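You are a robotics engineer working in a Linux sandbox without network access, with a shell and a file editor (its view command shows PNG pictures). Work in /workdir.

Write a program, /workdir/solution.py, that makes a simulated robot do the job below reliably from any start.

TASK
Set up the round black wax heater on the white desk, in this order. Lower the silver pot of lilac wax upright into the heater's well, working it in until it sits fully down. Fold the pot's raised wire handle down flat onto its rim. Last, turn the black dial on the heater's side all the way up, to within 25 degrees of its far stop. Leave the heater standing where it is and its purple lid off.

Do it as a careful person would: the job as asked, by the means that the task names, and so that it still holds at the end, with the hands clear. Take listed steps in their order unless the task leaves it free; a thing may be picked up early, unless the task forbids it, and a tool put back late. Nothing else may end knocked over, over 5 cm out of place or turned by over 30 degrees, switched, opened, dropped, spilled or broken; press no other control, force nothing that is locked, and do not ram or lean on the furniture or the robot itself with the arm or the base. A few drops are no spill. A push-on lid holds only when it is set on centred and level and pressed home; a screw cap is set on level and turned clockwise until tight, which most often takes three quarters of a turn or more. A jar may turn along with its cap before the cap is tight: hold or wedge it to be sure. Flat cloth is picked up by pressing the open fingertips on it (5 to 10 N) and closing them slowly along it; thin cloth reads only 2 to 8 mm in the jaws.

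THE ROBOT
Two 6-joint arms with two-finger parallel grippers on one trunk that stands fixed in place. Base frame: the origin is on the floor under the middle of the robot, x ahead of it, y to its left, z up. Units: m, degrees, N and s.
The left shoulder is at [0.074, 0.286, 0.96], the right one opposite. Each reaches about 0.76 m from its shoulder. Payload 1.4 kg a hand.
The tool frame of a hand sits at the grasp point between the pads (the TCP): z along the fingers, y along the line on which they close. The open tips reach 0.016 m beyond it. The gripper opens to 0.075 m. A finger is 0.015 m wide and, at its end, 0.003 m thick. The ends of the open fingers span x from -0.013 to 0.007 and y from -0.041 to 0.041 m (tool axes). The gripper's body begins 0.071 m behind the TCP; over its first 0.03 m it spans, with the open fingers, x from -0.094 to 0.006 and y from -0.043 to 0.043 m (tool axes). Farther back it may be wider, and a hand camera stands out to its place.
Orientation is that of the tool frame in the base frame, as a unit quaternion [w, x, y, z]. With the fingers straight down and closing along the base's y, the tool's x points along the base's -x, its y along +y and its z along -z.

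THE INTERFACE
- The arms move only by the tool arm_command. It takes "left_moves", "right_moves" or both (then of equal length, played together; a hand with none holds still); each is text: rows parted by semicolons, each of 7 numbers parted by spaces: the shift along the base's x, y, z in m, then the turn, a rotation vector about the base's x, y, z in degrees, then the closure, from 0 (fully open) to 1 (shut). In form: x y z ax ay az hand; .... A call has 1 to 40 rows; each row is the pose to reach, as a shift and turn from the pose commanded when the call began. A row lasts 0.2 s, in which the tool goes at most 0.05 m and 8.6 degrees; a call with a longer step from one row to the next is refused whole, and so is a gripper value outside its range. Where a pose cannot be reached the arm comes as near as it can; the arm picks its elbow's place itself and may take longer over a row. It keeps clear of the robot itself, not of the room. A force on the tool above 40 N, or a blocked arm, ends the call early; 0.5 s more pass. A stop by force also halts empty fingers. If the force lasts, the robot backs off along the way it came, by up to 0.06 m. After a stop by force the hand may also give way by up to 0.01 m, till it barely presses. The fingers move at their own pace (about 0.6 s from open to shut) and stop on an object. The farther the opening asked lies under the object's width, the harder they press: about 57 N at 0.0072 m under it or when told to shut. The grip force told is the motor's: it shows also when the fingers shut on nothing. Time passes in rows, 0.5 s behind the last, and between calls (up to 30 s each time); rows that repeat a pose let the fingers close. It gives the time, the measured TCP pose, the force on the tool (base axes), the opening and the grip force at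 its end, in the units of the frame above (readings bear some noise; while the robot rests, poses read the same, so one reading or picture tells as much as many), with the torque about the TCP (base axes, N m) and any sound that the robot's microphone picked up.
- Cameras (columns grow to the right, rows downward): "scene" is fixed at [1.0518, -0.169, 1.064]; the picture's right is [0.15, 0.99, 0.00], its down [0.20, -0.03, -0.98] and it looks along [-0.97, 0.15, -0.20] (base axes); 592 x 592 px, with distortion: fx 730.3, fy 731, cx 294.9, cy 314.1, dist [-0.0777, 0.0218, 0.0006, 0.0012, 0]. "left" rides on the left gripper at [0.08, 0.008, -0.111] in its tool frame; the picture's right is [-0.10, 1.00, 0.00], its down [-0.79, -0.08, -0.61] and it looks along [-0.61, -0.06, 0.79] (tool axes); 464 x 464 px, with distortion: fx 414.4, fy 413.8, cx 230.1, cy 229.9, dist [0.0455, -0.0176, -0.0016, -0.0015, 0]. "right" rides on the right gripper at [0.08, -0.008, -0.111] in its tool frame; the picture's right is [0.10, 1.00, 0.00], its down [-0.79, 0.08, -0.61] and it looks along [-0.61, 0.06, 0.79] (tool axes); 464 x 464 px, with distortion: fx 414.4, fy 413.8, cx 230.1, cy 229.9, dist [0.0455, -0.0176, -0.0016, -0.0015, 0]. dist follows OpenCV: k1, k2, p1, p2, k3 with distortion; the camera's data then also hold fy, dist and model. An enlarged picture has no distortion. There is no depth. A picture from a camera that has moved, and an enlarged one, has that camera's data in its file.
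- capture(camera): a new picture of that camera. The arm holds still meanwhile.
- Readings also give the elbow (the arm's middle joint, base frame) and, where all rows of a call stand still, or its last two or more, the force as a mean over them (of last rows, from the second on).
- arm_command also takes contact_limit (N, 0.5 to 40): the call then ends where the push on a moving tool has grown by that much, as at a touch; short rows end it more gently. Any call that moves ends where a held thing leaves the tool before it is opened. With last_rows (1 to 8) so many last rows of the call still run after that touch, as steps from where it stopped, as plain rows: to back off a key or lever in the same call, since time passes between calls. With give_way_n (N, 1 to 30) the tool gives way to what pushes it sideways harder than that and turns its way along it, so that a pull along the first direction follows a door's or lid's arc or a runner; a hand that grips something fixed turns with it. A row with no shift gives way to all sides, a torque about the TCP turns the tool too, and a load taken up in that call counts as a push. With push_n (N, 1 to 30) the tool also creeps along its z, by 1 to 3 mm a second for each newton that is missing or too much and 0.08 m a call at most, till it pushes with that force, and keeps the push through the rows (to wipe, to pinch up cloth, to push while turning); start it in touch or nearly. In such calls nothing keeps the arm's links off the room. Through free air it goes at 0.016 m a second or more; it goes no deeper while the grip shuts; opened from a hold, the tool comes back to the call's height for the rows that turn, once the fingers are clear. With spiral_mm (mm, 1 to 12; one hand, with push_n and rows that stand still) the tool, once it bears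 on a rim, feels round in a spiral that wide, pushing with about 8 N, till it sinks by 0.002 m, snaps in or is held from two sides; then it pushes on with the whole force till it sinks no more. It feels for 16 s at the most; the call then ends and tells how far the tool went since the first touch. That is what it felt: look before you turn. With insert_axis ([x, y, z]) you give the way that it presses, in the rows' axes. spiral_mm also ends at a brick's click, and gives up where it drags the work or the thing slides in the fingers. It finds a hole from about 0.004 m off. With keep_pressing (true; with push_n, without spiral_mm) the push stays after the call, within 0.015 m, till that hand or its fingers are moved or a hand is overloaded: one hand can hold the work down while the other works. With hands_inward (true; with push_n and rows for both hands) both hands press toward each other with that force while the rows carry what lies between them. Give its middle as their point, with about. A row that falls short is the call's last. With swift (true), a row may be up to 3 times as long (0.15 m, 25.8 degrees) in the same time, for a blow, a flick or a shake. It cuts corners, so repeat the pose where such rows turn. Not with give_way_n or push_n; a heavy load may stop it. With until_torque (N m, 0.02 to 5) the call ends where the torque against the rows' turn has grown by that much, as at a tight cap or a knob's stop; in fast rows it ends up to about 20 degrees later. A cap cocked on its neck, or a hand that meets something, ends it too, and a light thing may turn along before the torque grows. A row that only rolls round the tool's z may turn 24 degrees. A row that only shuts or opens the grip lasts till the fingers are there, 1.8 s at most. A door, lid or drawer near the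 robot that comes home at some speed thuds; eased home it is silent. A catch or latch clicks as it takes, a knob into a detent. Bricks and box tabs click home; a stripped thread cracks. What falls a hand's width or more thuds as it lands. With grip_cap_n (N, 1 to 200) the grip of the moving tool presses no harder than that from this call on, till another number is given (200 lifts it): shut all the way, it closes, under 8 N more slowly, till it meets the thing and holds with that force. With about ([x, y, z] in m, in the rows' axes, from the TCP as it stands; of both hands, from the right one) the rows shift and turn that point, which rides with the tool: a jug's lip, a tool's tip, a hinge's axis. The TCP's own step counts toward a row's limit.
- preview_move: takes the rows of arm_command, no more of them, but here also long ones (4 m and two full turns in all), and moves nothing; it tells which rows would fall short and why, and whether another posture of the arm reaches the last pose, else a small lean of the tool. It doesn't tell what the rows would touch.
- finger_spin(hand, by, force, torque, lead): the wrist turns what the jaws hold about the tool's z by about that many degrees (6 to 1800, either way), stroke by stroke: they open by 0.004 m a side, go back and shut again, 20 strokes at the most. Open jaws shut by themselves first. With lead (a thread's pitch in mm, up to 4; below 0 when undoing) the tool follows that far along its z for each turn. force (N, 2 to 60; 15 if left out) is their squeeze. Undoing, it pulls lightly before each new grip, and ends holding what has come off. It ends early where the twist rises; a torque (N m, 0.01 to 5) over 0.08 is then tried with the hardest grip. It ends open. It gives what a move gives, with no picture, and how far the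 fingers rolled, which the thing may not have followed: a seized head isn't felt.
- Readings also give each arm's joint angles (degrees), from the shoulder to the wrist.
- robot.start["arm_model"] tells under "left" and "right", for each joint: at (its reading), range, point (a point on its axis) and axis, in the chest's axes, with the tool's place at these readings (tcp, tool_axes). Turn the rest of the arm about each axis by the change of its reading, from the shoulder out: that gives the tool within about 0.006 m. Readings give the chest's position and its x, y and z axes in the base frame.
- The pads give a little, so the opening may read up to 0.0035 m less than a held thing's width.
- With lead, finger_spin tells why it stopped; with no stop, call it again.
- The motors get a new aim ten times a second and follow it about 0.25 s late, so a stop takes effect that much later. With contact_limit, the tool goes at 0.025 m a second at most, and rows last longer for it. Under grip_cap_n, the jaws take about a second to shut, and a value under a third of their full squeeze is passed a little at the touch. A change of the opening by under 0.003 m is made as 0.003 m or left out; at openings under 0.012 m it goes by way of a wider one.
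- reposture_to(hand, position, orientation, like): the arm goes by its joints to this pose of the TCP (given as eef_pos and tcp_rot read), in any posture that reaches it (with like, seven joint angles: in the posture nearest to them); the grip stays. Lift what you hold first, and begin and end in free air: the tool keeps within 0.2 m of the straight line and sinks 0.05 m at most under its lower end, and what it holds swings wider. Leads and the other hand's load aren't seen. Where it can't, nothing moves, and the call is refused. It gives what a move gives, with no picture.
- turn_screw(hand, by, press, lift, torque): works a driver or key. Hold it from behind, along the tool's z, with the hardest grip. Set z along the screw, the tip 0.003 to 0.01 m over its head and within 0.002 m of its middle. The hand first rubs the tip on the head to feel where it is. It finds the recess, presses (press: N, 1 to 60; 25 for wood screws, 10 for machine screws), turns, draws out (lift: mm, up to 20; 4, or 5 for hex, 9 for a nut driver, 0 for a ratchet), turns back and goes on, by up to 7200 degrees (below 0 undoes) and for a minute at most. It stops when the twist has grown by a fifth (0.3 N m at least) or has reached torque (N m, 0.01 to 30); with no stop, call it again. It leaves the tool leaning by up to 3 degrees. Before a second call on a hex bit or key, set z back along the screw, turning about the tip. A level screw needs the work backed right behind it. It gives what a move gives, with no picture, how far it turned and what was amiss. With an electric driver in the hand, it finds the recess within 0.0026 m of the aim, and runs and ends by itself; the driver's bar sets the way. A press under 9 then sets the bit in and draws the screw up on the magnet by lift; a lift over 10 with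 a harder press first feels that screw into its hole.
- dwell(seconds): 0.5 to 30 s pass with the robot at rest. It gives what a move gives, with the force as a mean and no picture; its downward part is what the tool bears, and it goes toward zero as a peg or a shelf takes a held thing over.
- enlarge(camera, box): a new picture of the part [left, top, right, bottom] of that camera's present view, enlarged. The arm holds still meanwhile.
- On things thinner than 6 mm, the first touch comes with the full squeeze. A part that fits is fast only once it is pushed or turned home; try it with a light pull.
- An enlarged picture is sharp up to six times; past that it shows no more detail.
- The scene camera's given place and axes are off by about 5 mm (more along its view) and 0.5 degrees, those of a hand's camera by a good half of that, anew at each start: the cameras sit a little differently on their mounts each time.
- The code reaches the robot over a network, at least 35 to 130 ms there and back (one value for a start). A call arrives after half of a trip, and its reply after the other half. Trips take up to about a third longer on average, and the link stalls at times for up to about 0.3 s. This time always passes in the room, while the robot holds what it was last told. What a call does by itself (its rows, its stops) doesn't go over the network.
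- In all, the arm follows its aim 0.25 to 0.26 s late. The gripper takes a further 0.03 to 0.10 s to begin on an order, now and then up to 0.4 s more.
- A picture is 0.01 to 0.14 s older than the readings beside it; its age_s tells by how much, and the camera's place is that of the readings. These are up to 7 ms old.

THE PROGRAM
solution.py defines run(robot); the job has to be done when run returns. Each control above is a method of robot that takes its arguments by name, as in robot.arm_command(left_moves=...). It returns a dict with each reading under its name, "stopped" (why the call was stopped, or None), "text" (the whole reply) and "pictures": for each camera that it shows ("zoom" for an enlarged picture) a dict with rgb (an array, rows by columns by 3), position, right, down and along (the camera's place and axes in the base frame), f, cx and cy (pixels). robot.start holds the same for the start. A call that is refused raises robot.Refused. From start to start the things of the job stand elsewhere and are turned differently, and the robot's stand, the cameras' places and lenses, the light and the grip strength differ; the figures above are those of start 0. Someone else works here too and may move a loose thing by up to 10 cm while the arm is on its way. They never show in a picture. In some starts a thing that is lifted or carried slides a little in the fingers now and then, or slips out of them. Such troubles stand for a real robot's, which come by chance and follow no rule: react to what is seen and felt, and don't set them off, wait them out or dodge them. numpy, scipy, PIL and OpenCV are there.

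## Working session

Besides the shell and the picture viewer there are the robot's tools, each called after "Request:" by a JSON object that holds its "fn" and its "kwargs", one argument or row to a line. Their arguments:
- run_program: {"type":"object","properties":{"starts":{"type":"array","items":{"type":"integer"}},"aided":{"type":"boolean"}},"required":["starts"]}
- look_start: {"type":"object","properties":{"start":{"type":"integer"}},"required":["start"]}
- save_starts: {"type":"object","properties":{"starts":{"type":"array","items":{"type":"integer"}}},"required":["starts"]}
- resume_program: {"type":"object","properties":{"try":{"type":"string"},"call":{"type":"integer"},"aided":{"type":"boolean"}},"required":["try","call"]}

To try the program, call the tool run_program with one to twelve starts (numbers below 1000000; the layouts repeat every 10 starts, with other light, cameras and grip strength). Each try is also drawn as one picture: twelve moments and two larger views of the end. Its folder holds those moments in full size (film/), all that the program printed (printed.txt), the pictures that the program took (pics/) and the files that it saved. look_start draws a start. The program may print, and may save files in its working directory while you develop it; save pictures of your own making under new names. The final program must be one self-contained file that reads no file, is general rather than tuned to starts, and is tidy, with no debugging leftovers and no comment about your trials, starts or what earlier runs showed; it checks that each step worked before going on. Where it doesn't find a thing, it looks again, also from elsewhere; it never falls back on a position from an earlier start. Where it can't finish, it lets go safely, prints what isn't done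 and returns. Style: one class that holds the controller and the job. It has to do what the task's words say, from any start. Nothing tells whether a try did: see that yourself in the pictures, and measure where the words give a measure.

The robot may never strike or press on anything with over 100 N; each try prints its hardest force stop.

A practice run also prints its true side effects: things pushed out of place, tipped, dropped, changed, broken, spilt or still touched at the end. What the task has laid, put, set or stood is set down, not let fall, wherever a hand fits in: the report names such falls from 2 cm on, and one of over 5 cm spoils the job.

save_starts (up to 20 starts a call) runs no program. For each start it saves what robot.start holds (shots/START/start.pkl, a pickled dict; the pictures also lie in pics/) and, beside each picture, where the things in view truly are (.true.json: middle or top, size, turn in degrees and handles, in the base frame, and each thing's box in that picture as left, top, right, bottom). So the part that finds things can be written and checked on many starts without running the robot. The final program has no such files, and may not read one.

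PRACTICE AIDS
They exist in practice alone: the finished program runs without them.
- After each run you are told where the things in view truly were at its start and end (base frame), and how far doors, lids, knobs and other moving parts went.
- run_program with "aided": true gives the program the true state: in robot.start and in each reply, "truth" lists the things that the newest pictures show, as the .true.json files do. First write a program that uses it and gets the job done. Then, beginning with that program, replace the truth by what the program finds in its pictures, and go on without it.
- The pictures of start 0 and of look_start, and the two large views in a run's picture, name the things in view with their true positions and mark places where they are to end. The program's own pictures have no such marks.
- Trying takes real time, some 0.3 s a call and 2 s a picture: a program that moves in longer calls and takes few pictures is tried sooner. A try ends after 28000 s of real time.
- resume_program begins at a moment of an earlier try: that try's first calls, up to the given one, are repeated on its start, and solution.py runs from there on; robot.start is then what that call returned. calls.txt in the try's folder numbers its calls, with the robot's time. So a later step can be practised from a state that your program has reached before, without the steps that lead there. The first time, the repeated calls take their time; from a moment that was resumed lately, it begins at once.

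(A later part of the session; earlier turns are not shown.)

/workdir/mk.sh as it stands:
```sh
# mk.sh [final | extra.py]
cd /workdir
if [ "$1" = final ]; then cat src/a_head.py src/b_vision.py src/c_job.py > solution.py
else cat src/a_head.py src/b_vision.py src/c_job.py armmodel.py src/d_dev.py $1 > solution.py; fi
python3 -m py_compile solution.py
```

Request:
{"fn": "run_program", "kwargs": {
  "starts": [46,47,48,49,50,51,52,53,54,55],
  "aided": false
}}

```text
start 46: the program ran to its end; ended at 228 s after 151 calls; force stops 0; side effects: none; picture: runs/016_start46/film.png
truly, at the start (base frame, m): wax pot middle [0.682, -0.041, 0.773], turned 158.0 degrees; wax heater well top [0.417, 0.072, 0.764], turned -45.0 degrees; pot handle middle [0.682, -0.041, 0.846], turned to 90.0 degrees (shut 0.0, open 100.0); heater dial middle [0.455, -0.014, 0.786], turned to 0.0 degrees (shut 0.0, open 240.0); wax heater middle [0.417, 0.072, 0.783], turned -45.0 degrees; wax heater lid middle [0.254, 0.283, 0.76], turned -45.0 degrees; wax heater cord middle [0.487, 0.123, 0.747]; wax heater plug middle [0.533, 0.184, 0.76], turned -27.0 degrees; round mouse mat middle [0.564, 0.249, 0.741], turned -45.0 degrees; mouse middle [0.554, 0.306, 0.761], turned -37.0 degrees; mouse cord middle [0.541, 0.35, 0.752]; silver striped mouse middle [0.614, 0.256, 0.761], turned -31.0 degrees
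truly, at the end (base frame, m): wax pot middle [0.416, 0.068, 0.797], turned 147.0 degrees; wax heater well top [0.413, 0.07, 0.764], turned -48.0 degrees; pot handle middle [0.396, 0.037, 0.834], turned to 1.5 degrees (shut 0.0, open 100.0); heater dial middle [0.447, -0.018, 0.786], turned to 240.0 degrees (shut 0.0, open 240.0); wax heater lid middle [0.254, 0.283, 0.76], turned -45.0 degrees; mouse cord middle [0.541, 0.35, 0.752]; mouse middle [0.554, 0.306, 0.761], turned -37.0 degrees; lacquer tin lid middle [0.561, 0.605, 0.888], turned -51.0 degrees; fixing kit box middle [0.36, 0.668, 0.762], turned -47.0 degrees; lacquer tin middle [0.561, 0.605, 0.854], turned -51.0 degrees; scooter handlebar middle [0.45, -0.571, 0.791], turned to 0.1 degrees (shut 0.0, open -66.0); wax heater plug middle [0.534, 0.183, 0.76], turned -26.0 degrees; round mouse mat middle [0.564, 0.249, 0.741], turned -45.0 degrees; wax heater middle [0.413, 0.07, 0.783], turned -48.0 degrees; wax heater cord middle [0.489, 0.122, 0.747]; narrow paint brush middle [0.631, 0.398, 0.773], turned -48.0 degrees
truly, parts that move: pot handle turns from 0 (shut) to 100 (open) degrees: 90 at the start, 1.5 to 100 on the way, 1.5 at the end; heater dial turns from 0 (shut) to 240 (open) degrees: 0 at the start, 0 to 240 on the way, 240 at the end; ctrl key slides from 0 (shut) to 3 (open) mm: -0 at the start, -0 to -0 on the way, -0 at the end; fn key slides from 0 (shut) to 3 (open) mm: -0 at the start, -0 to -0 on the way, -0 at the end; shift key slides from 0 (shut) to 3 (open) mm: -0 at the start, -0 to -0 on the way, -0 at the end; alt key slides from 0 (shut) to 3 (open) mm: -0 at the start, -0 to -0 on the way, -0 at the end; z key slides from 0 (shut) to 3 (open) mm: -0 at the start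, -0 to -0 on the way, -0 at the end; x key slides from 0 (shut) to 3 (open) mm: -0 at the start, -0 to -0 on the way, -0 at the end
Done: the pot is seated, its handle is flat and the dial is turned up.

start 47: the program ran to its end; ended at 187 s after 136 calls; force stops 0; side effects: none; picture: runs/016_start47/film.png
truly, at the start (base frame, m): wax pot middle [0.581, -0.052, 0.773], turned 25.0 degrees; wax heater well top [0.382, 0.037, 0.764], turned -45.0 degrees; pot handle middle [0.581, -0.052, 0.846], turned to 90.0 degrees (shut 0.0, open 100.0); heater dial middle [0.42, -0.05, 0.786], turned to 0.0 degrees (shut 0.0, open 240.0); wax heater middle [0.382, 0.037, 0.783], turned -45.0 degrees; wax heater cord middle [0.452, 0.087, 0.747]; wax heater lid middle [0.219, 0.247, 0.76], turned -45.0 degrees; wax heater plug middle [0.498, 0.148, 0.76], turned -27.0 degrees; round mouse mat middle [0.529, 0.214, 0.741], turned -45.0 degrees; mouse middle [0.519, 0.27, 0.761], turned -37.0 degrees; silver striped mouse middle [0.578, 0.221, 0.761], turned -31.0 degrees; mouse cord middle [0.506, 0.314, 0.752]; screw middle [0.313, 0.447, 0.742], turned -25.0 degrees; screw middle [0.296, 0.447, 0.742], turned -35.0 degrees; laptop power brick middle [0.7, 0.165, 0.754], turned -53.0 degrees
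truly, at the end (base frame, m): wax pot middle [0.381, 0.037, 0.797], turned 45.0 degrees; wax heater well top [0.379, 0.035, 0.764], turned -47.0 degrees; pot handle middle [0.355, 0.063, 0.833], turned to 0.5 degrees (shut 0.0, open 100.0); heater dial middle [0.414, -0.053, 0.786], turned to 240.0 degrees (shut 0.0, open 240.0); screw middle [0.296, 0.447, 0.742], turned -35.0 degrees; screw middle [0.313, 0.447, 0.742], turned -25.0 degrees; wax heater lid middle [0.219, 0.247, 0.76], turned -45.0 degrees; mouse cord middle [0.506, 0.314, 0.752]; mouse middle [0.519, 0.27, 0.761], turned -37.0 degrees; fuse box cover middle [0.402, 0.704, 0.815], turned -47.0 degrees; letter middle [0.382, 0.718, 0.829], its own corners [[0.202, 0.691, 0.828], [0.348, 0.54, 0.829], [0.562, 0.746, 0.829], [0.416, 0.897, 0.828]], 100% lying open; round mouse mat middle [0.529, 0.214, 0.741], turned -45.0 degrees; wax heater middle [0.379, 0.035, 0.783], turned -47.0 degrees; wax heater plug middle [0.499, 0.148, 0.76], turned -27.0 degrees; scooter handlebar middle [0.414, -0.607, 0.791], turned to 0.1 degrees (shut 0.0, open -66.0); silver striped mouse middle [0.578, 0.221, 0.761], turned -31.0 degrees
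truly, parts that move: pot handle turns from 0 (shut) to 100 (open) degrees: 90 at the start, 0.5 to 96.8 on the way, 0.5 at the end; heater dial turns from 0 (shut) to 240 (open) degrees: 0 at the start, 0 to 240 on the way, 240 at the end; ctrl key slides from 0 (shut) to 3 (open) mm: -0 at the start, -0 to -0 on the way, -0 at the end; fn key slides from 0 (shut) to 3 (open) mm: -0 at the start, -0 to -0 on the way, -0 at the end; alt key slides from 0 (shut) to 3 (open) mm: -0 at the start, -0 to -0 on the way, -0 at the end; shift key slides from 0 (shut) to 3 (open) mm: -0 at the start, -0 to -0 on the way, -0 at the end; z key slides from 0 (shut) to 3 (open) mm: -0 at the start, -0 to -0 on the way, -0 at the end; x key slides from 0 (shut) to 3 (open) mm: -0 at the start, -0 to -0 on the way, -0 at the end
Done: the pot is seated, its handle is flat and the dial is turned up.

start 48: the program ran to its end; ended at 193 s after 135 calls; force stops 0; side effects: none; picture: runs/016_start48/film.png
truly, at the start (base frame, m): wax pot middle [0.657, -0.153, 0.773], turned 96.0 degrees; wax heater well top [0.417, 0.001, 0.764], turned -45.0 degrees; pot handle middle [0.657, -0.153, 0.846], turned to 90.0 degrees (shut 0.0, open 100.0); heater dial middle [0.455, -0.085, 0.786], turned to 0.0 degrees (shut 0.0, open 240.0); wax heater middle [0.417, 0.001, 0.783], turned -45.0 degrees; wax heater lid middle [0.255, 0.212, 0.76], turned -45.0 degrees; wax heater cord middle [0.487, 0.052, 0.747]; wax heater plug middle [0.533, 0.113, 0.76], turned -27.0 degrees; round mouse mat middle [0.564, 0.178, 0.741], turned -45.0 degrees; screw middle [0.299, 0.377, 0.742], turned -38.0 degrees; mouse middle [0.554, 0.235, 0.761], turned -37.0 degrees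; brake lever middle [0.187, -0.61, 1.069], turned to -0.0 degrees (shut 0.0, open 20.0); screw middle [0.312, 0.384, 0.742], turned -55.0 degrees; screw middle [0.313, 0.398, 0.742], turned -43.0 degrees; screw middle [0.329, 0.397, 0.742], turned -50.0 degrees; mouse cord middle [0.541, 0.279, 0.752]
truly, at the end (base frame, m): wax pot middle [0.416, -0.003, 0.797], turned 45.0 degrees; wax heater well top [0.414, -0.006, 0.764], turned -47.0 degrees; pot handle middle [0.39, 0.023, 0.833], turned to -0.0 degrees (shut 0.0, open 100.0); heater dial middle [0.45, -0.093, 0.786], turned to 240.0 degrees (shut 0.0, open 240.0); screw middle [0.299, 0.377, 0.742], turned -38.0 degrees; screw middle [0.312, 0.384, 0.742], turned -55.0 degrees; screw middle [0.313, 0.398, 0.742], turned -43.0 degrees; screw middle [0.329, 0.397, 0.742], turned -50.0 degrees; screw middle [0.331, 0.411, 0.742], turned -35.0 degrees; screw middle [0.348, 0.411, 0.742], turned -25.0 degrees; wax heater lid middle [0.255, 0.212, 0.76], turned -45.0 degrees; lacquer tin lid middle [0.561, 0.534, 0.888], turned -51.0 degrees; fixing kit box middle [0.36, 0.597, 0.762], turned -48.0 degrees; lacquer tin middle [0.561, 0.534, 0.854], turned -51.0 degrees; fuse box cover middle [0.438, 0.668, 0.815], turned -47.0 degrees; brake lever middle [0.187, -0.61, 1.069], turned to -0.0 degrees (shut 0.0, open 20.0)
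truly, parts that move: pot handle turns from 0 (shut) to 100 (open) degrees: 90 at the start, -0 to 90 on the way, -0 at the end; heater dial turns from 0 (shut) to 240 (open) degrees: 0 at the start, 0 to 240 on the way, 240 at the end; brake lever turns from 0 (shut) to 20 (open) degrees: -0 at the start, -0 to -0 on the way, -0 at the end; ctrl key slides from 0 (shut) to 3 (open) mm: -0 at the start, -0 to -0 on the way, -0 at the end; fn key slides from 0 (shut) to 3 (open) mm: -0 at the start, -0 to -0 on the way, -0 at the end; alt key slides from 0 (shut) to 3 (open) mm: -0 at the start, -0 to -0 on the way, -0 at the end; shift key slides from 0 (shut) to 3 (open) mm: -0 at the start, -0 to -0 on the way, -0 at the end; z key slides from 0 (shut) to 3 (open) mm: -0 at the start, -0 to -0 on the way, -0 at the end
Done: the pot is seated, its handle is flat and the dial is turned up.

start 49: the program ran to its end; ended at 371 s after 257 calls; force stops 0; side effects: none; picture: runs/016_start49/film.png
truly, at the start (base frame, m): wax pot middle [0.602, -0.131, 0.773], turned 31.0 degrees; wax heater well top [0.417, 0.001, 0.764], turned -45.0 degrees; pot handle middle [0.602, -0.131, 0.846], turned to 90.0 degrees (shut 0.0, open 100.0); heater dial middle [0.455, -0.085, 0.786], turned to 0.0 degrees (shut 0.0, open 240.0); wax heater lid middle [0.255, 0.212, 0.76], turned -45.0 degrees; wax heater middle [0.417, 0.001, 0.783], turned -45.0 degrees; wax heater cord middle [0.487, 0.052, 0.747]; wax heater plug middle [0.533, 0.113, 0.76], turned -27.0 degrees; round mouse mat middle [0.564, 0.178, 0.741], turned -45.0 degrees; mouse middle [0.554, 0.235, 0.761], turned -37.0 degrees; mouse cord middle [0.541, 0.279, 0.752]; screw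 middle [0.348, 0.411, 0.742], turned -25.0 degrees; silver striped mouse middle [0.614, 0.185, 0.761], turned -31.0 degrees
truly, at the end (base frame, m): wax pot middle [0.418, -0.002, 0.797], turned 42.0 degrees; wax heater well top [0.417, 0.0, 0.764], turned -46.0 degrees; pot handle middle [0.393, 0.025, 0.834], turned to 1.2 degrees (shut 0.0, open 100.0); heater dial middle [0.454, -0.087, 0.786], turned to 240.0 degrees (shut 0.0, open 240.0); screw middle [0.348, 0.411, 0.742], turned -25.0 degrees; wax heater lid middle [0.255, 0.212, 0.76], turned -45.0 degrees; fixing kit box middle [0.36, 0.597, 0.762], turned -48.0 degrees; fuse box cover middle [0.438, 0.668, 0.815], turned -47.0 degrees; mouse cord middle [0.541, 0.279, 0.752]; letter middle [0.417, 0.683, 0.829], its own corners [[0.237, 0.655, 0.828], [0.383, 0.504, 0.829], [0.597, 0.711, 0.829], [0.451, 0.862, 0.828]], 100% lying open; wax heater middle [0.417, 0.0, 0.783], turned -46.0 degrees; mouse middle [0.554, 0.235, 0.761], turned -37.0 degrees; empty fuse box middle [0.438, 0.668, 0.771], turned -47.0 degrees; round mouse mat middle [0.564, 0.178, 0.741], turned -45.0 degrees; wax heater plug middle [0.534, 0.113, 0.76], turned -26.0 degrees; scooter handlebar middle [0.45, -0.642, 0.791], turned to 0.1 degrees (shut 0.0, open -66.0)
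truly, parts that move: pot handle turns from 0 (shut) to 100 (open) degrees: 90 at the start, 1.2 to 100 on the way, 1.2 at the end; heater dial turns from 0 (shut) to 240 (open) degrees: 0 at the start, 0 to 240 on the way, 240 at the end; ctrl key slides from 0 (shut) to 3 (open) mm: -0 at the start, -0 to -0 on the way, -0 at the end; fn key slides from 0 (shut) to 3 (open) mm: -0 at the start, -0 to -0 on the way, -0 at the end; alt key slides from 0 (shut) to 3 (open) mm: -0 at the start, -0 to -0 on the way, -0 at the end; shift key slides from 0 (shut) to 3 (open) mm: -0 at the start, -0 to -0 on the way, -0 at the end; z key slides from 0 (shut) to 3 (open) mm: -0 at the start, -0 to -0 on the way, -0 at the end; x key slides from 0 (shut) to 3 (open) mm: -0 at the start, -0 to -0 on the way, -0 at the end
Done: the pot is seated, its handle is flat and the dial is turned up.

start 50: the program ran to its end; ended at 221 s after 144 calls; force stops 0; side effects: none; picture: runs/016_start50/film.png
truly, at the start (base frame, m): wax pot middle [0.493, -0.115, 0.773], turned 145.0 degrees; wax heater well top [0.382, 0.037, 0.764], turned -45.0 degrees; pot handle middle [0.493, -0.115, 0.846], turned to 90.0 degrees (shut 0.0, open 100.0); heater dial middle [0.42, -0.05, 0.786], turned to 0.0 degrees (shut 0.0, open 240.0); wax heater middle [0.382, 0.037, 0.783], turned -45.0 degrees; wax heater cord middle [0.452, 0.087, 0.747]; wax heater lid middle [0.219, 0.247, 0.76], turned -45.0 degrees; wax heater plug middle [0.498, 0.148, 0.76], turned -27.0 degrees; round mouse mat middle [0.529, 0.214, 0.741], turned -45.0 degrees; mouse middle [0.519, 0.27, 0.761], turned -37.0 degrees; scooter handlebar middle [0.414, -0.607, 0.791], turned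 to 0.1 degrees (shut 0.0, open -66.0); mouse cord middle [0.506, 0.314, 0.752]
truly, at the end (base frame, m): wax pot middle [0.378, 0.037, 0.797], turned -134.0 degrees; wax heater well top [0.378, 0.034, 0.764], turned -48.0 degrees; pot handle middle [0.404, 0.011, 0.833], turned to 0.4 degrees (shut 0.0, open 100.0); heater dial middle [0.412, -0.054, 0.786], turned to 240.0 degrees (shut 0.0, open 240.0); wax heater lid middle [0.219, 0.247, 0.76], turned -45.0 degrees; mouse cord middle [0.506, 0.314, 0.752]; mouse middle [0.519, 0.27, 0.761], turned -37.0 degrees; wax heater middle [0.378, 0.034, 0.783], turned -48.0 degrees; round mouse mat middle [0.529, 0.214, 0.741], turned -45.0 degrees; wax heater plug middle [0.499, 0.148, 0.76], turned -27.0 degrees; scooter handlebar middle [0.414, -0.607, 0.791], turned to 0.1 degrees (shut 0.0, open -66.0); wax heater cord middle [0.453, 0.087, 0.747]
truly, parts that move: pot handle turns from 0 (shut) to 100 (open) degrees: 90 at the start, 0.4 to 100 on the way, 0.4 at the end; heater dial turns from 0 (shut) to 240 (open) degrees: 0 at the start, 0 to 240 on the way, 240 at the end; scooter handlebar turns from 0 (shut) to -66 (open) degrees: 0.1 at the start, 0.1 to 0.1 on the way, 0.1 at the end; space key slides from 0 (shut) to 3 (open) mm: -0 at the start, -0 to -0 on the way, -0 at the end; v key slides from 0 (shut) to 3 (open) mm: -0 at the start, -0 to -0 on the way, -0 at the end; b key slides from 0 (shut) to 3 (open) mm: -0 at the start, -0 to -0 on the way, -0 at the end; m key slides from 0 (shut) to 3 (open) mm: -0 at the start, -0 to -0 on the way, -0 at the end; right alt key slides from 0 (shut) to 3 (open) mm: -0 at the start, -0 to -0 on the way, -0 at the end
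Done: the pot is seated, its handle is flat and the dial is turned up.

start 51: the program ran to its end; ended at 216 s after 148 calls; force stops 0; side effects: none; picture: runs/016_start51/film.png
truly, at the start (base frame, m): wax pot middle [0.558, -0.177, 0.773], turned -171.0 degrees; wax heater well top [0.417, 0.001, 0.764], turned -45.0 degrees; pot handle middle [0.558, -0.177, 0.846], turned to 90.0 degrees (shut 0.0, open 100.0); heater dial middle [0.455, -0.085, 0.786], turned to 0.0 degrees (shut 0.0, open 240.0); wax heater middle [0.417, 0.001, 0.783], turned -45.0 degrees; wax heater lid middle [0.255, 0.212, 0.76], turned -45.0 degrees; wax heater cord middle [0.487, 0.052, 0.747]; wax heater plug middle [0.533, 0.113, 0.76], turned -27.0 degrees; round mouse mat middle [0.564, 0.178, 0.741], turned -45.0 degrees; scooter handlebar middle [0.45, -0.642, 0.791], turned to 0.1 degrees (shut 0.0, open -66.0); mouse cord middle [0.541, 0.279, 0.752]; silver striped mouse middle [0.614, 0.185, 0.761], turned -31.0 degrees
truly, at the end (base frame, m): wax pot middle [0.416, 0.001, 0.797], turned -142.0 degrees; wax heater well top [0.415, 0.0, 0.764], turned -46.0 degrees; pot handle middle [0.439, -0.028, 0.834], turned to 1.9 degrees (shut 0.0, open 100.0); heater dial middle [0.451, -0.087, 0.786], turned to 238.0 degrees (shut 0.0, open 240.0); wax heater lid middle [0.255, 0.212, 0.76], turned -45.0 degrees; mouse cord middle [0.541, 0.279, 0.752]; wax heater middle [0.415, 0.0, 0.783], turned -46.0 degrees; mouse middle [0.554, 0.235, 0.761], turned -37.0 degrees; round mouse mat middle [0.564, 0.178, 0.741], turned -45.0 degrees; wax heater plug middle [0.534, 0.113, 0.76], turned -27.0 degrees; scooter handlebar middle [0.45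, -0.642, 0.791], turned to 0.1 degrees (shut 0.0, open -66.0); silver striped mouse middle [0.614, 0.185, 0.761], turned -31.0 degrees
truly, parts that move: pot handle turns from 0 (shut) to 100 (open) degrees: 90 at the start, 1.9 to 100 on the way, 1.9 at the end; heater dial turns from 0 (shut) to 240 (open) degrees: 0 at the start, 0 to 238 on the way, 238 at the end; scooter handlebar turns from 0 (shut) to -66 (open) degrees: 0.1 at the start, 0.1 to 0.1 on the way, 0.1 at the end; fn key slides from 0 (shut) to 3 (open) mm: -0 at the start, -0 to -0 on the way, -0 at the end; alt key slides from 0 (shut) to 3 (open) mm: -0 at the start, -0 to -0 on the way, -0 at the end; z key slides from 0 (shut) to 3 (open) mm: -0 at the start, -0 to -0 on the way, -0 at the end; x key slides from 0 (shut) to 3 (open) mm: -0 at the start, -0 to -0 on the way, -0 at the end; carton flap turns from 0 (shut) to 170 (open) degrees: 26.9 at the start, 26.9 to 26.9 on the way, 26.9 at the end
Done: the pot is seated, its handle is flat and the dial is turned up.

start 52: the program ran to its end; ended at 224 s after 162 calls; force stops 0; side effects: none; picture: runs/016_start52/film.png
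truly, at the start (base frame, m): wax pot middle [0.639, -0.113, 0.773], turned -143.0 degrees; wax heater well top [0.417, 0.072, 0.764], turned -45.0 degrees; pot handle middle [0.639, -0.113, 0.846], turned to 90.0 degrees (shut 0.0, open 100.0); heater dial middle [0.455, -0.014, 0.786], turned to 0.0 degrees (shut 0.0, open 240.0); wax heater middle [0.417, 0.072, 0.783], turned -45.0 degrees; wax heater lid middle [0.255, 0.283, 0.76], turned -45.0 degrees; wax heater cord middle [0.487, 0.123, 0.747]; wax heater plug middle [0.533, 0.183, 0.76], turned -27.0 degrees; scooter handlebar middle [0.45, -0.571, 0.791], turned to 0.1 degrees (shut 0.0, open -66.0); round mouse mat middle [0.564, 0.249, 0.741], turned -45.0 degrees; mouse middle [0.554, 0.306, 0.761], turned -37.0 degrees
truly, at the end (base frame, m): wax pot middle [0.417, 0.073, 0.797], turned -136.0 degrees; wax heater well top [0.415, 0.07, 0.764], turned -46.0 degrees; pot handle middle [0.442, 0.047, 0.834], turned to 1.6 degrees (shut 0.0, open 100.0); heater dial middle [0.451, -0.017, 0.786], turned to 240.0 degrees (shut 0.0, open 240.0); wax heater lid middle [0.255, 0.283, 0.76], turned -45.0 degrees; screw middle [0.348, 0.482, 0.742], turned -25.0 degrees; mouse cord middle [0.541, 0.349, 0.752]; mouse middle [0.554, 0.306, 0.761], turned -37.0 degrees; fixing kit box middle [0.36, 0.668, 0.762], turned -48.0 degrees; scooter handlebar middle [0.45, -0.571, 0.791], turned to 0.1 degrees (shut 0.0, open -66.0); wax heater plug middle [0.534, 0.183, 0.76], turned -27.0 degrees; round mouse mat middle [0.564, 0.249, 0.741], turned -45.0 degrees; wax heater middle [0.415, 0.07, 0.783], turned -46.0 degrees; wax heater cord middle [0.488, 0.122, 0.747]; silver striped mouse middle [0.614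, 0.256, 0.761], turned -31.0 degrees; fuse box cover middle [0.438, 0.739, 0.815], turned -47.0 degrees
truly, parts that move: pot handle turns from 0 (shut) to 100 (open) degrees: 90 at the start, 1.6 to 100 on the way, 1.6 at the end; heater dial turns from 0 (shut) to 240 (open) degrees: 0 at the start, 0 to 240 on the way, 240 at the end; scooter handlebar turns from 0 (shut) to -66 (open) degrees: 0.1 at the start, 0.1 to 0.1 on the way, 0.1 at the end; ctrl key slides from 0 (shut) to 3 (open) mm: -0 at the start, -0 to -0 on the way, -0 at the end; fn key slides from 0 (shut) to 3 (open) mm: -0 at the start, -0 to -0 on the way, -0 at the end; alt key slides from 0 (shut) to 3 (open) mm: -0 at the start, -0 to -0 on the way, -0 at the end; space key slides from 0 (shut) to 3 (open) mm: -0 at the start, -0 to -0 on the way, -0 at the end; z key slides from 0 (shut) to 3 (open) mm: -0 at the start, -0 to -0 on the way, -0 at the end
Done: the pot is seated, its handle is flat and the dial is turned up.

start 53: the program ran to its end; ended at 207 s after 152 calls; force stops 0; side effects: none; picture: runs/016_start53/film.png
truly, at the start (base frame, m): wax pot middle [0.566, -0.146, 0.773], turned 49.0 degrees; wax heater well top [0.382, 0.037, 0.764], turned -45.0 degrees; pot handle middle [0.566, -0.146, 0.846], turned to 90.0 degrees (shut 0.0, open 100.0); heater dial middle [0.42, -0.05, 0.786], turned to 0.0 degrees (shut 0.0, open 240.0); wax heater middle [0.382, 0.037, 0.783], turned -45.0 degrees; wax heater lid middle [0.219, 0.247, 0.76], turned -45.0 degrees; wax heater cord middle [0.452, 0.087, 0.747]; wax heater plug middle [0.498, 0.148, 0.76], turned -27.0 degrees; round mouse mat middle [0.529, 0.214, 0.741], turned -45.0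 degrees; mouse middle [0.519, 0.27, 0.761], turned -37.0 degrees; silver striped mouse middle [0.578, 0.221, 0.761], turned -31.0 degrees; scooter handlebar middle [0.414, -0.607, 0.791], turned to 0.1 degrees (shut 0.0, open -66.0); mouse cord middle [0.506, 0.314, 0.752]
truly, at the end (base frame, m): wax pot middle [0.378, 0.035, 0.797], turned 44.0 degrees; wax heater well top [0.376, 0.033, 0.764], turned -48.0 degrees; pot handle middle [0.353, 0.062, 0.834], turned to 1.6 degrees (shut 0.0, open 100.0); heater dial middle [0.41, -0.055, 0.786], turned to 240.0 degrees (shut 0.0, open 240.0); wax heater lid middle [0.219, 0.247, 0.76], turned -45.0 degrees; mouse cord middle [0.506, 0.314, 0.752]; mouse middle [0.519, 0.27, 0.761], turned -37.0 degrees; round mouse mat middle [0.529, 0.214, 0.741], turned -45.0 degrees; wax heater middle [0.376, 0.033, 0.783], turned -48.0 degrees; wax heater plug middle [0.499, 0.148, 0.76], turned -26.0 degrees; old modem middle [0.617, 0.362, 0.754], turned -48.0 degrees; scooter handlebar middle [0.414, -0.607, 0.791], turned to 0.1 degrees (shut 0.0, open -66.0); silver striped mouse middle [0.578, 0.221, 0.761], turned -31.0 degrees; wax heater cord middle [0.453, 0.086, 0.747]
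truly, parts that move: pot handle turns from 0 (shut) to 100 (open) degrees: 90 at the start, 1.6 to 90.1 on the way, 1.6 at the end; heater dial turns from 0 (shut) to 240 (open) degrees: 0 at the start, 0 to 240 on the way, 240 at the end; scooter handlebar turns from 0 (shut) to -66 (open) degrees: 0.1 at the start, 0.1 to 0.1 on the way, 0.1 at the end; ctrl key slides from 0 (shut) to 3 (open) mm: -0 at the start, -0 to -0 on the way, -0 at the end; fn key slides from 0 (shut) to 3 (open) mm: -0 at the start, -0 to -0 on the way, -0 at the end; alt key slides from 0 (shut) to 3 (open) mm: -0 at the start, -0 to -0 on the way, -0 at the end; shift key slides from 0 (shut) to 3 (open) mm: -0 at the start, -0 to -0 on the way, -0 at the end; z key slides from 0 (shut) to 3 (open) mm: -0 at the start, -0 to -0 on the way, -0 at the end
Done: the pot is seated, its handle is flat and the dial is turned up.

start 54: the program ran to its end; ended at 212 s after 150 calls; force stops 0; side effects: none; picture: runs/016_start54/film.png
truly, at the start (base frame, m): wax pot middle [0.665, -0.006, 0.773], turned 138.0 degrees; wax heater well top [0.382, 0.108, 0.764], turned -45.0 degrees; pot handle middle [0.665, -0.006, 0.846], turned to 90.0 degrees (shut 0.0, open 100.0); heater dial middle [0.42, 0.021, 0.786], turned to 0.0 degrees (shut 0.0, open 240.0); wax heater middle [0.382, 0.108, 0.783], turned -45.0 degrees; wax heater cord middle [0.452, 0.158, 0.747]; wax heater lid middle [0.219, 0.318, 0.76], turned -45.0 degrees; wax heater plug middle [0.497, 0.219, 0.76], turned -27.0 degrees; round mouse mat middle [0.529, 0.284, 0.741], turned -45.0 degrees; mouse middle [0.519, 0.341, 0.761], turned -37.0 degrees; silver striped mouse middle [0.578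, 0.292, 0.761], turned -31.0 degrees; mouse cord middle [0.506, 0.385, 0.752]; scooter handlebar middle [0.414, -0.536, 0.791], turned to 0.1 degrees (shut 0.0, open -66.0)
truly, at the end (base frame, m): wax pot middle [0.385, 0.106, 0.797], turned 153.0 degrees; wax heater well top [0.382, 0.108, 0.764], turned -45.0 degrees; pot handle middle [0.368, 0.073, 0.833], turned to 0.6 degrees (shut 0.0, open 100.0); heater dial middle [0.421, 0.021, 0.786], turned to 238.7 degrees (shut 0.0, open 240.0); wax heater lid middle [0.219, 0.318, 0.76], turned -45.0 degrees; mouse cord middle [0.506, 0.385, 0.752]; mouse middle [0.519, 0.341, 0.761], turned -37.0 degrees; scooter handlebar middle [0.414, -0.536, 0.791], turned to 0.1 degrees (shut 0.0, open -66.0); wax heater plug middle [0.499, 0.219, 0.76], turned -27.0 degrees; lacquer tin lid middle [0.526, 0.64, 0.888], turned -51.0 degrees; round mouse mat middle [0.529, 0.284, 0.741], turned -45.0 degrees; wax heater middle [0.382, 0.108, 0.783], turned -45.0 degrees; wax heater cord middle [0.452, 0.158, 0.747]; lacquer tin middle [0.526, 0.641, 0.854], turned -51.0 degrees; silver striped mouse middle [0.578, 0.292, 0.761], turned -31.0 degrees; narrow paint brush middle [0.596, 0.434, 0.773], turned -48.0 degrees
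truly, parts that move: pot handle turns from 0 (shut) to 100 (open) degrees: 90 at the start, 0.6 to 100 on the way, 0.6 at the end; heater dial turns from 0 (shut) to 240 (open) degrees: 0 at the start, 0 to 238.7 on the way, 238.7 at the end; scooter handlebar turns from 0 (shut) to -66 (open) degrees: 0.1 at the start, 0.1 to 0.1 on the way, 0.1 at the end; ctrl key slides from 0 (shut) to 3 (open) mm: -0 at the start, -0 to -0 on the way, -0 at the end; fn key slides from 0 (shut) to 3 (open) mm: -0 at the start, -0 to -0 on the way, -0 at the end; shift key slides from 0 (shut) to 3 (open) mm: -0 at the start, -0 to -0 on the way, -0 at the end; alt key slides from 0 (shut) to 3 (open) mm: -0 at the start, -0 to -0 on the way, -0 at the end; caps key slides from 0 (shut) to 3 (open) mm: -0 at the start, -0 to -0 on the way, -0 at the end
Done: the pot is seated, its handle is flat and the dial is turned up.

start 55: the program ran to its end; ended at 190 s after 133 calls; force stops 0; side effects: none; picture: runs/016_start55/film.png
truly, at the start (base frame, m): wax pot middle [0.596, -0.04, 0.773], turned -67.0 degrees; wax heater well top [0.382, 0.107, 0.764], turned -45.0 degrees; pot handle middle [0.596, -0.04, 0.846], turned to 90.0 degrees (shut 0.0, open 100.0); heater dial middle [0.42, 0.021, 0.786], turned to 0.0 degrees (shut 0.0, open 240.0); wax heater middle [0.382, 0.107, 0.783], turned -45.0 degrees; wax heater cord middle [0.452, 0.158, 0.747]; wax heater lid middle [0.219, 0.318, 0.76], turned -45.0 degrees; wax heater plug middle [0.498, 0.219, 0.76], turned -27.0 degrees; round mouse mat middle [0.529, 0.284, 0.741], turned -45.0 degrees; mouse middle [0.519, 0.341, 0.761], turned -37.0 degrees; silver striped mouse middle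 [0.578, 0.291, 0.761], turned -31.0 degrees; mouse cord middle [0.506, 0.385, 0.752]; screw middle [0.313, 0.518, 0.742], turned -25.0 degrees
truly, at the end (base frame, m): wax pot middle [0.384, 0.105, 0.797], turned -34.0 degrees; wax heater well top [0.381, 0.106, 0.764], turned -46.0 degrees; pot handle middle [0.405, 0.135, 0.833], turned to -0.0 degrees (shut 0.0, open 100.0); heater dial middle [0.418, 0.019, 0.786], turned to 238.4 degrees (shut 0.0, open 240.0); wax heater lid middle [0.219, 0.318, 0.76], turned -45.0 degrees; screw middle [0.313, 0.518, 0.742], turned -25.0 degrees; mouse cord middle [0.506, 0.385, 0.752]; mouse middle [0.519, 0.341, 0.761], turned -37.0 degrees; scooter handlebar middle [0.414, -0.536, 0.791], turned to 0.1 degrees (shut 0.0, open -66.0); wax heater plug middle [0.499, 0.219, 0.76], turned -26.0 degrees; round mouse mat middle [0.529, 0.284, 0.741], turned -45.0 degrees; lacquer tin lid middle [0.526, 0.64, 0.888], turned -51.0 degrees; wax heater middle [0.381, 0.106, 0.783], turned -46.0 degrees; wax heater cord middle [0.453, 0.158, 0.747]; lacquer tin middle [0.526, 0.64, 0.854], turned -51.0 degrees; silver striped mouse middle [0.578, 0.291, 0.761], turned -31.0 degrees
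truly, parts that move: pot handle turns from 0 (shut) to 100 (open) degrees: 90 at the start, -0 to 90 on the way, -0 at the end; heater dial turns from 0 (shut) to 240 (open) degrees: 0 at the start, 0 to 238.4 on the way, 238.4 at the end; ctrl key slides from 0 (shut) to 3 (open) mm: -0 at the start, -0 to -0 on the way, -0 at the end; fn key slides from 0 (shut) to 3 (open) mm: -0 at the start, -0 to -0 on the way, -0 at the end; shift key slides from 0 (shut) to 3 (open) mm: -0 at the start, -0 to -0 on the way, -0 at the end; alt key slides from 0 (shut) to 3 (open) mm: -0 at the start, -0 to -0 on the way, -0 at the end; z key slides from 0 (shut) to 3 (open) mm: -0 at the start, -0 to -0 on the way, -0 at the end; x key slides from 0 (shut) to 3 (open) mm: -0 at the start, -0 to -0 on the way, -0 at the end
Done: the pot is seated, its handle is flat and the dial is turned up.
```

View /workdir/runs/016_start49/film.png

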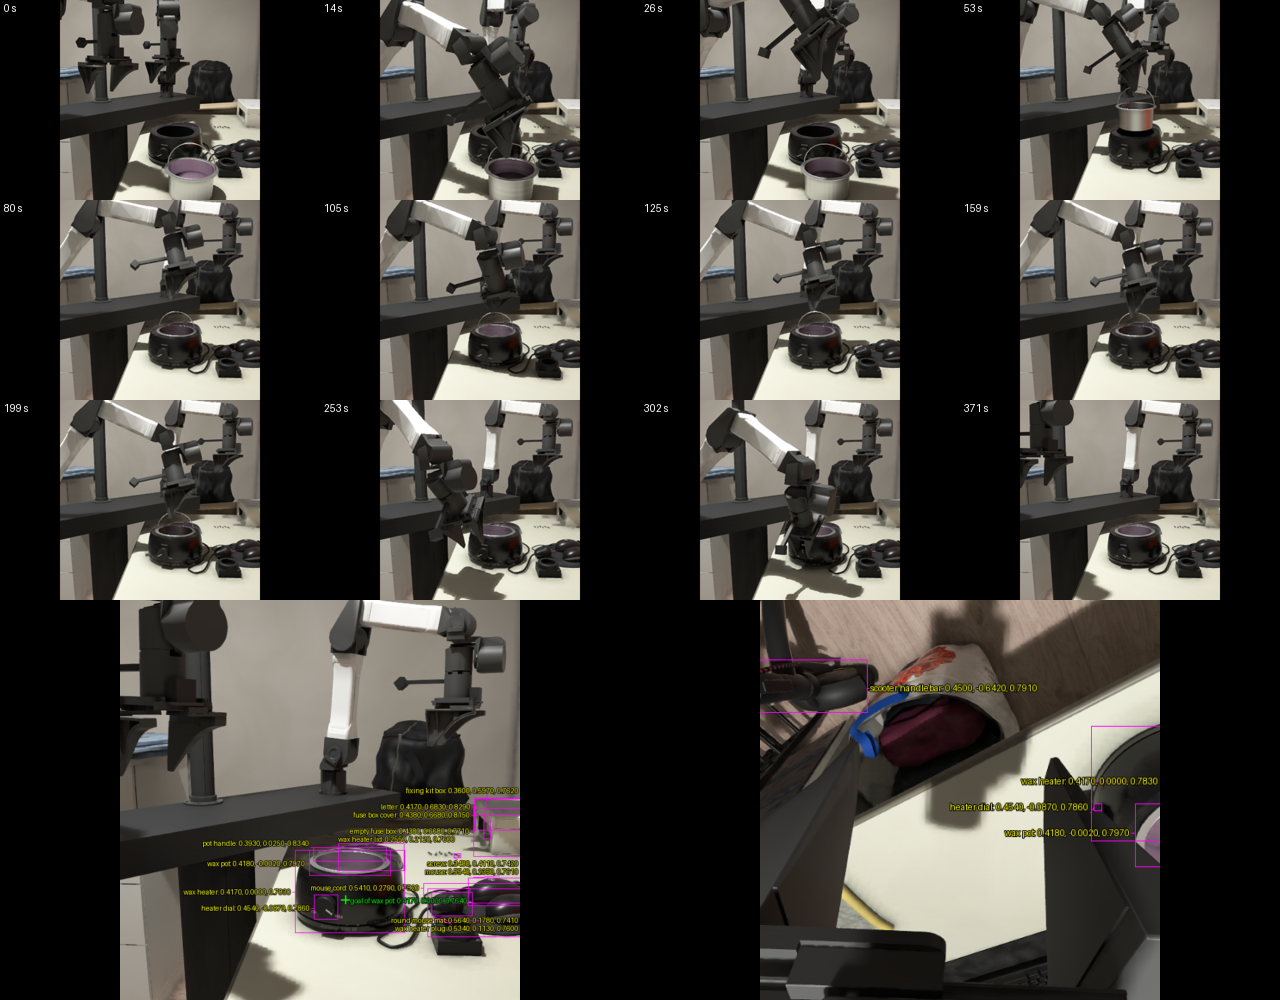

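```bash
cd /workdir && ls runs/016_start49; cut -c1-110 runs/016_start49/calls.txt | awk '{printf "%s | ", $0} NR%1==0{print ""}' | head -8; python3 - <<'E'
import re,glob
for d in sorted(glob.glob('runs/016*')):
    L=open(d+'/calls.txt').read().split('\n')
    print(d,len(L),sum('grip_cap_n' in l and '200' in l.split('grip_cap_n')[1][:8] for l in L),sum('grip_cap_n' in l and '15' in l.split('grip_cap_n')[1][:8] for l in L))
E
```

```text
calls.txt
film
film.png
pics
printed.txt
solution.py
1 0.1 s capture | 
2 0.6 s enlarge | 
3 1.0 s capture | 
4 1.6 s enlarge | 
5 5.7 s arm_command | 
6 8.3 s arm_command | 
7 8.4 s enlarge | 
8 11.2 s arm_command | 
runs/016_start46 152 0 0
runs/016_start47 137 0 0
runs/016_start48 136 0 0
runs/016_start49 258 0 0
runs/016_start50 145 0 0
runs/016_start51 149 0 0
runs/016_start52 163 0 0
runs/016_start53 153 0 0
runs/016_start54 151 0 0
runs/016_start55 134 0 0
```

```bash
cd /workdir && cp solution.py final_v1.py && cp -r src src_ctx4 && sh mk.sh
```

```text
(no output)
```

Request:
{"fn": "run_program", "kwargs": {
  "starts": [49],
  "aided": true
}}

```text
start 49: the program ran to its end; ended at 299 s after 199 calls; force stops 0; side effects: none; picture: runs/017_start49/film.png
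truly, at the start (base frame, m): wax pot middle [0.602, -0.131, 0.773], turned 31.0 degrees; wax heater well top [0.417, 0.001, 0.764], turned -45.0 degrees; pot handle middle [0.602, -0.131, 0.846], turned to 90.0 degrees (shut 0.0, open 100.0); heater dial middle [0.455, -0.085, 0.786], turned to 0.0 degrees (shut 0.0, open 240.0); wax heater lid middle [0.255, 0.212, 0.76], turned -45.0 degrees; wax heater middle [0.417, 0.001, 0.783], turned -45.0 degrees; wax heater cord middle [0.487, 0.052, 0.747]; wax heater plug middle [0.533, 0.113, 0.76], turned -27.0 degrees; round mouse mat middle [0.564, 0.178, 0.741], turned -45.0 degrees; mouse middle [0.554, 0.235, 0.761], turned -37.0 degrees; mouse cord middle [0.541, 0.279, 0.752]; screw middle [0.348, 0.411, 0.742], turned -25.0 degrees; silver striped mouse middle [0.614, 0.185, 0.761], turned -31.0 degrees
truly, at the end (base frame, m): wax pot middle [0.417, -0.003, 0.797], turned 40.0 degrees; wax heater well top [0.415, -0.001, 0.764], turned -47.0 degrees; pot handle middle [0.394, 0.024, 0.836], turned to 5.3 degrees (shut 0.0, open 100.0); heater dial middle [0.451, -0.088, 0.786], turned to 239.4 degrees (shut 0.0, open 240.0); screw middle [0.348, 0.411, 0.742], turned -25.0 degrees; wax heater lid middle [0.255, 0.212, 0.76], turned -45.0 degrees; fixing kit box middle [0.36, 0.597, 0.762], turned -48.0 degrees; fuse box cover middle [0.438, 0.668, 0.815], turned -47.0 degrees; letter middle [0.417, 0.683, 0.829], its own corners [[0.237, 0.655, 0.828], [0.383, 0.504, 0.829], [0.597, 0.711, 0.829], [0.451, 0.862, 0.828]], 100% lying open; mouse cord middle [0.541, 0.279, 0.752]; wax heater middle [0.415, -0.001, 0.783], turned -47.0 degrees; mouse middle [0.554, 0.235, 0.761], turned -37.0 degrees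; empty fuse box middle [0.438, 0.668, 0.771], turned -47.0 degrees; round mouse mat middle [0.564, 0.178, 0.741], turned -45.0 degrees; wax heater plug middle [0.534, 0.113, 0.76], turned -26.0 degrees; scooter handlebar middle [0.45, -0.642, 0.791], turned to 0.1 degrees (shut 0.0, open -66.0)
truly, parts that move: pot handle turns from 0 (shut) to 100 (open) degrees: 90 at the start, 5.3 to 100 on the way, 5.3 at the end; heater dial turns from 0 (shut) to 240 (open) degrees: 0 at the start, 0 to 239.4 on the way, 239.4 at the end; ctrl key slides from 0 (shut) to 3 (open) mm: -0 at the start, -0 to -0 on the way, -0 at the end; fn key slides from 0 (shut) to 3 (open) mm: -0 at the start, -0 to -0 on the way, -0 at the end; alt key slides from 0 (shut) to 3 (open) mm: -0 at the start, -0 to -0 on the way, -0 at the end; shift key slides from 0 (shut) to 3 (open) mm: -0 at the start, -0 to -0 on the way, -0 at the end; z key slides from 0 (shut) to 3 (open) mm: -0 at the start, -0 to -0 on the way, -0 at the end; x key slides from 0 (shut) to 3 (open) mm: -0 at the start, -0 to -0 on the way, -0 at the end
Done: the pot is seated, its handle is flat and the dial is turned up.
```

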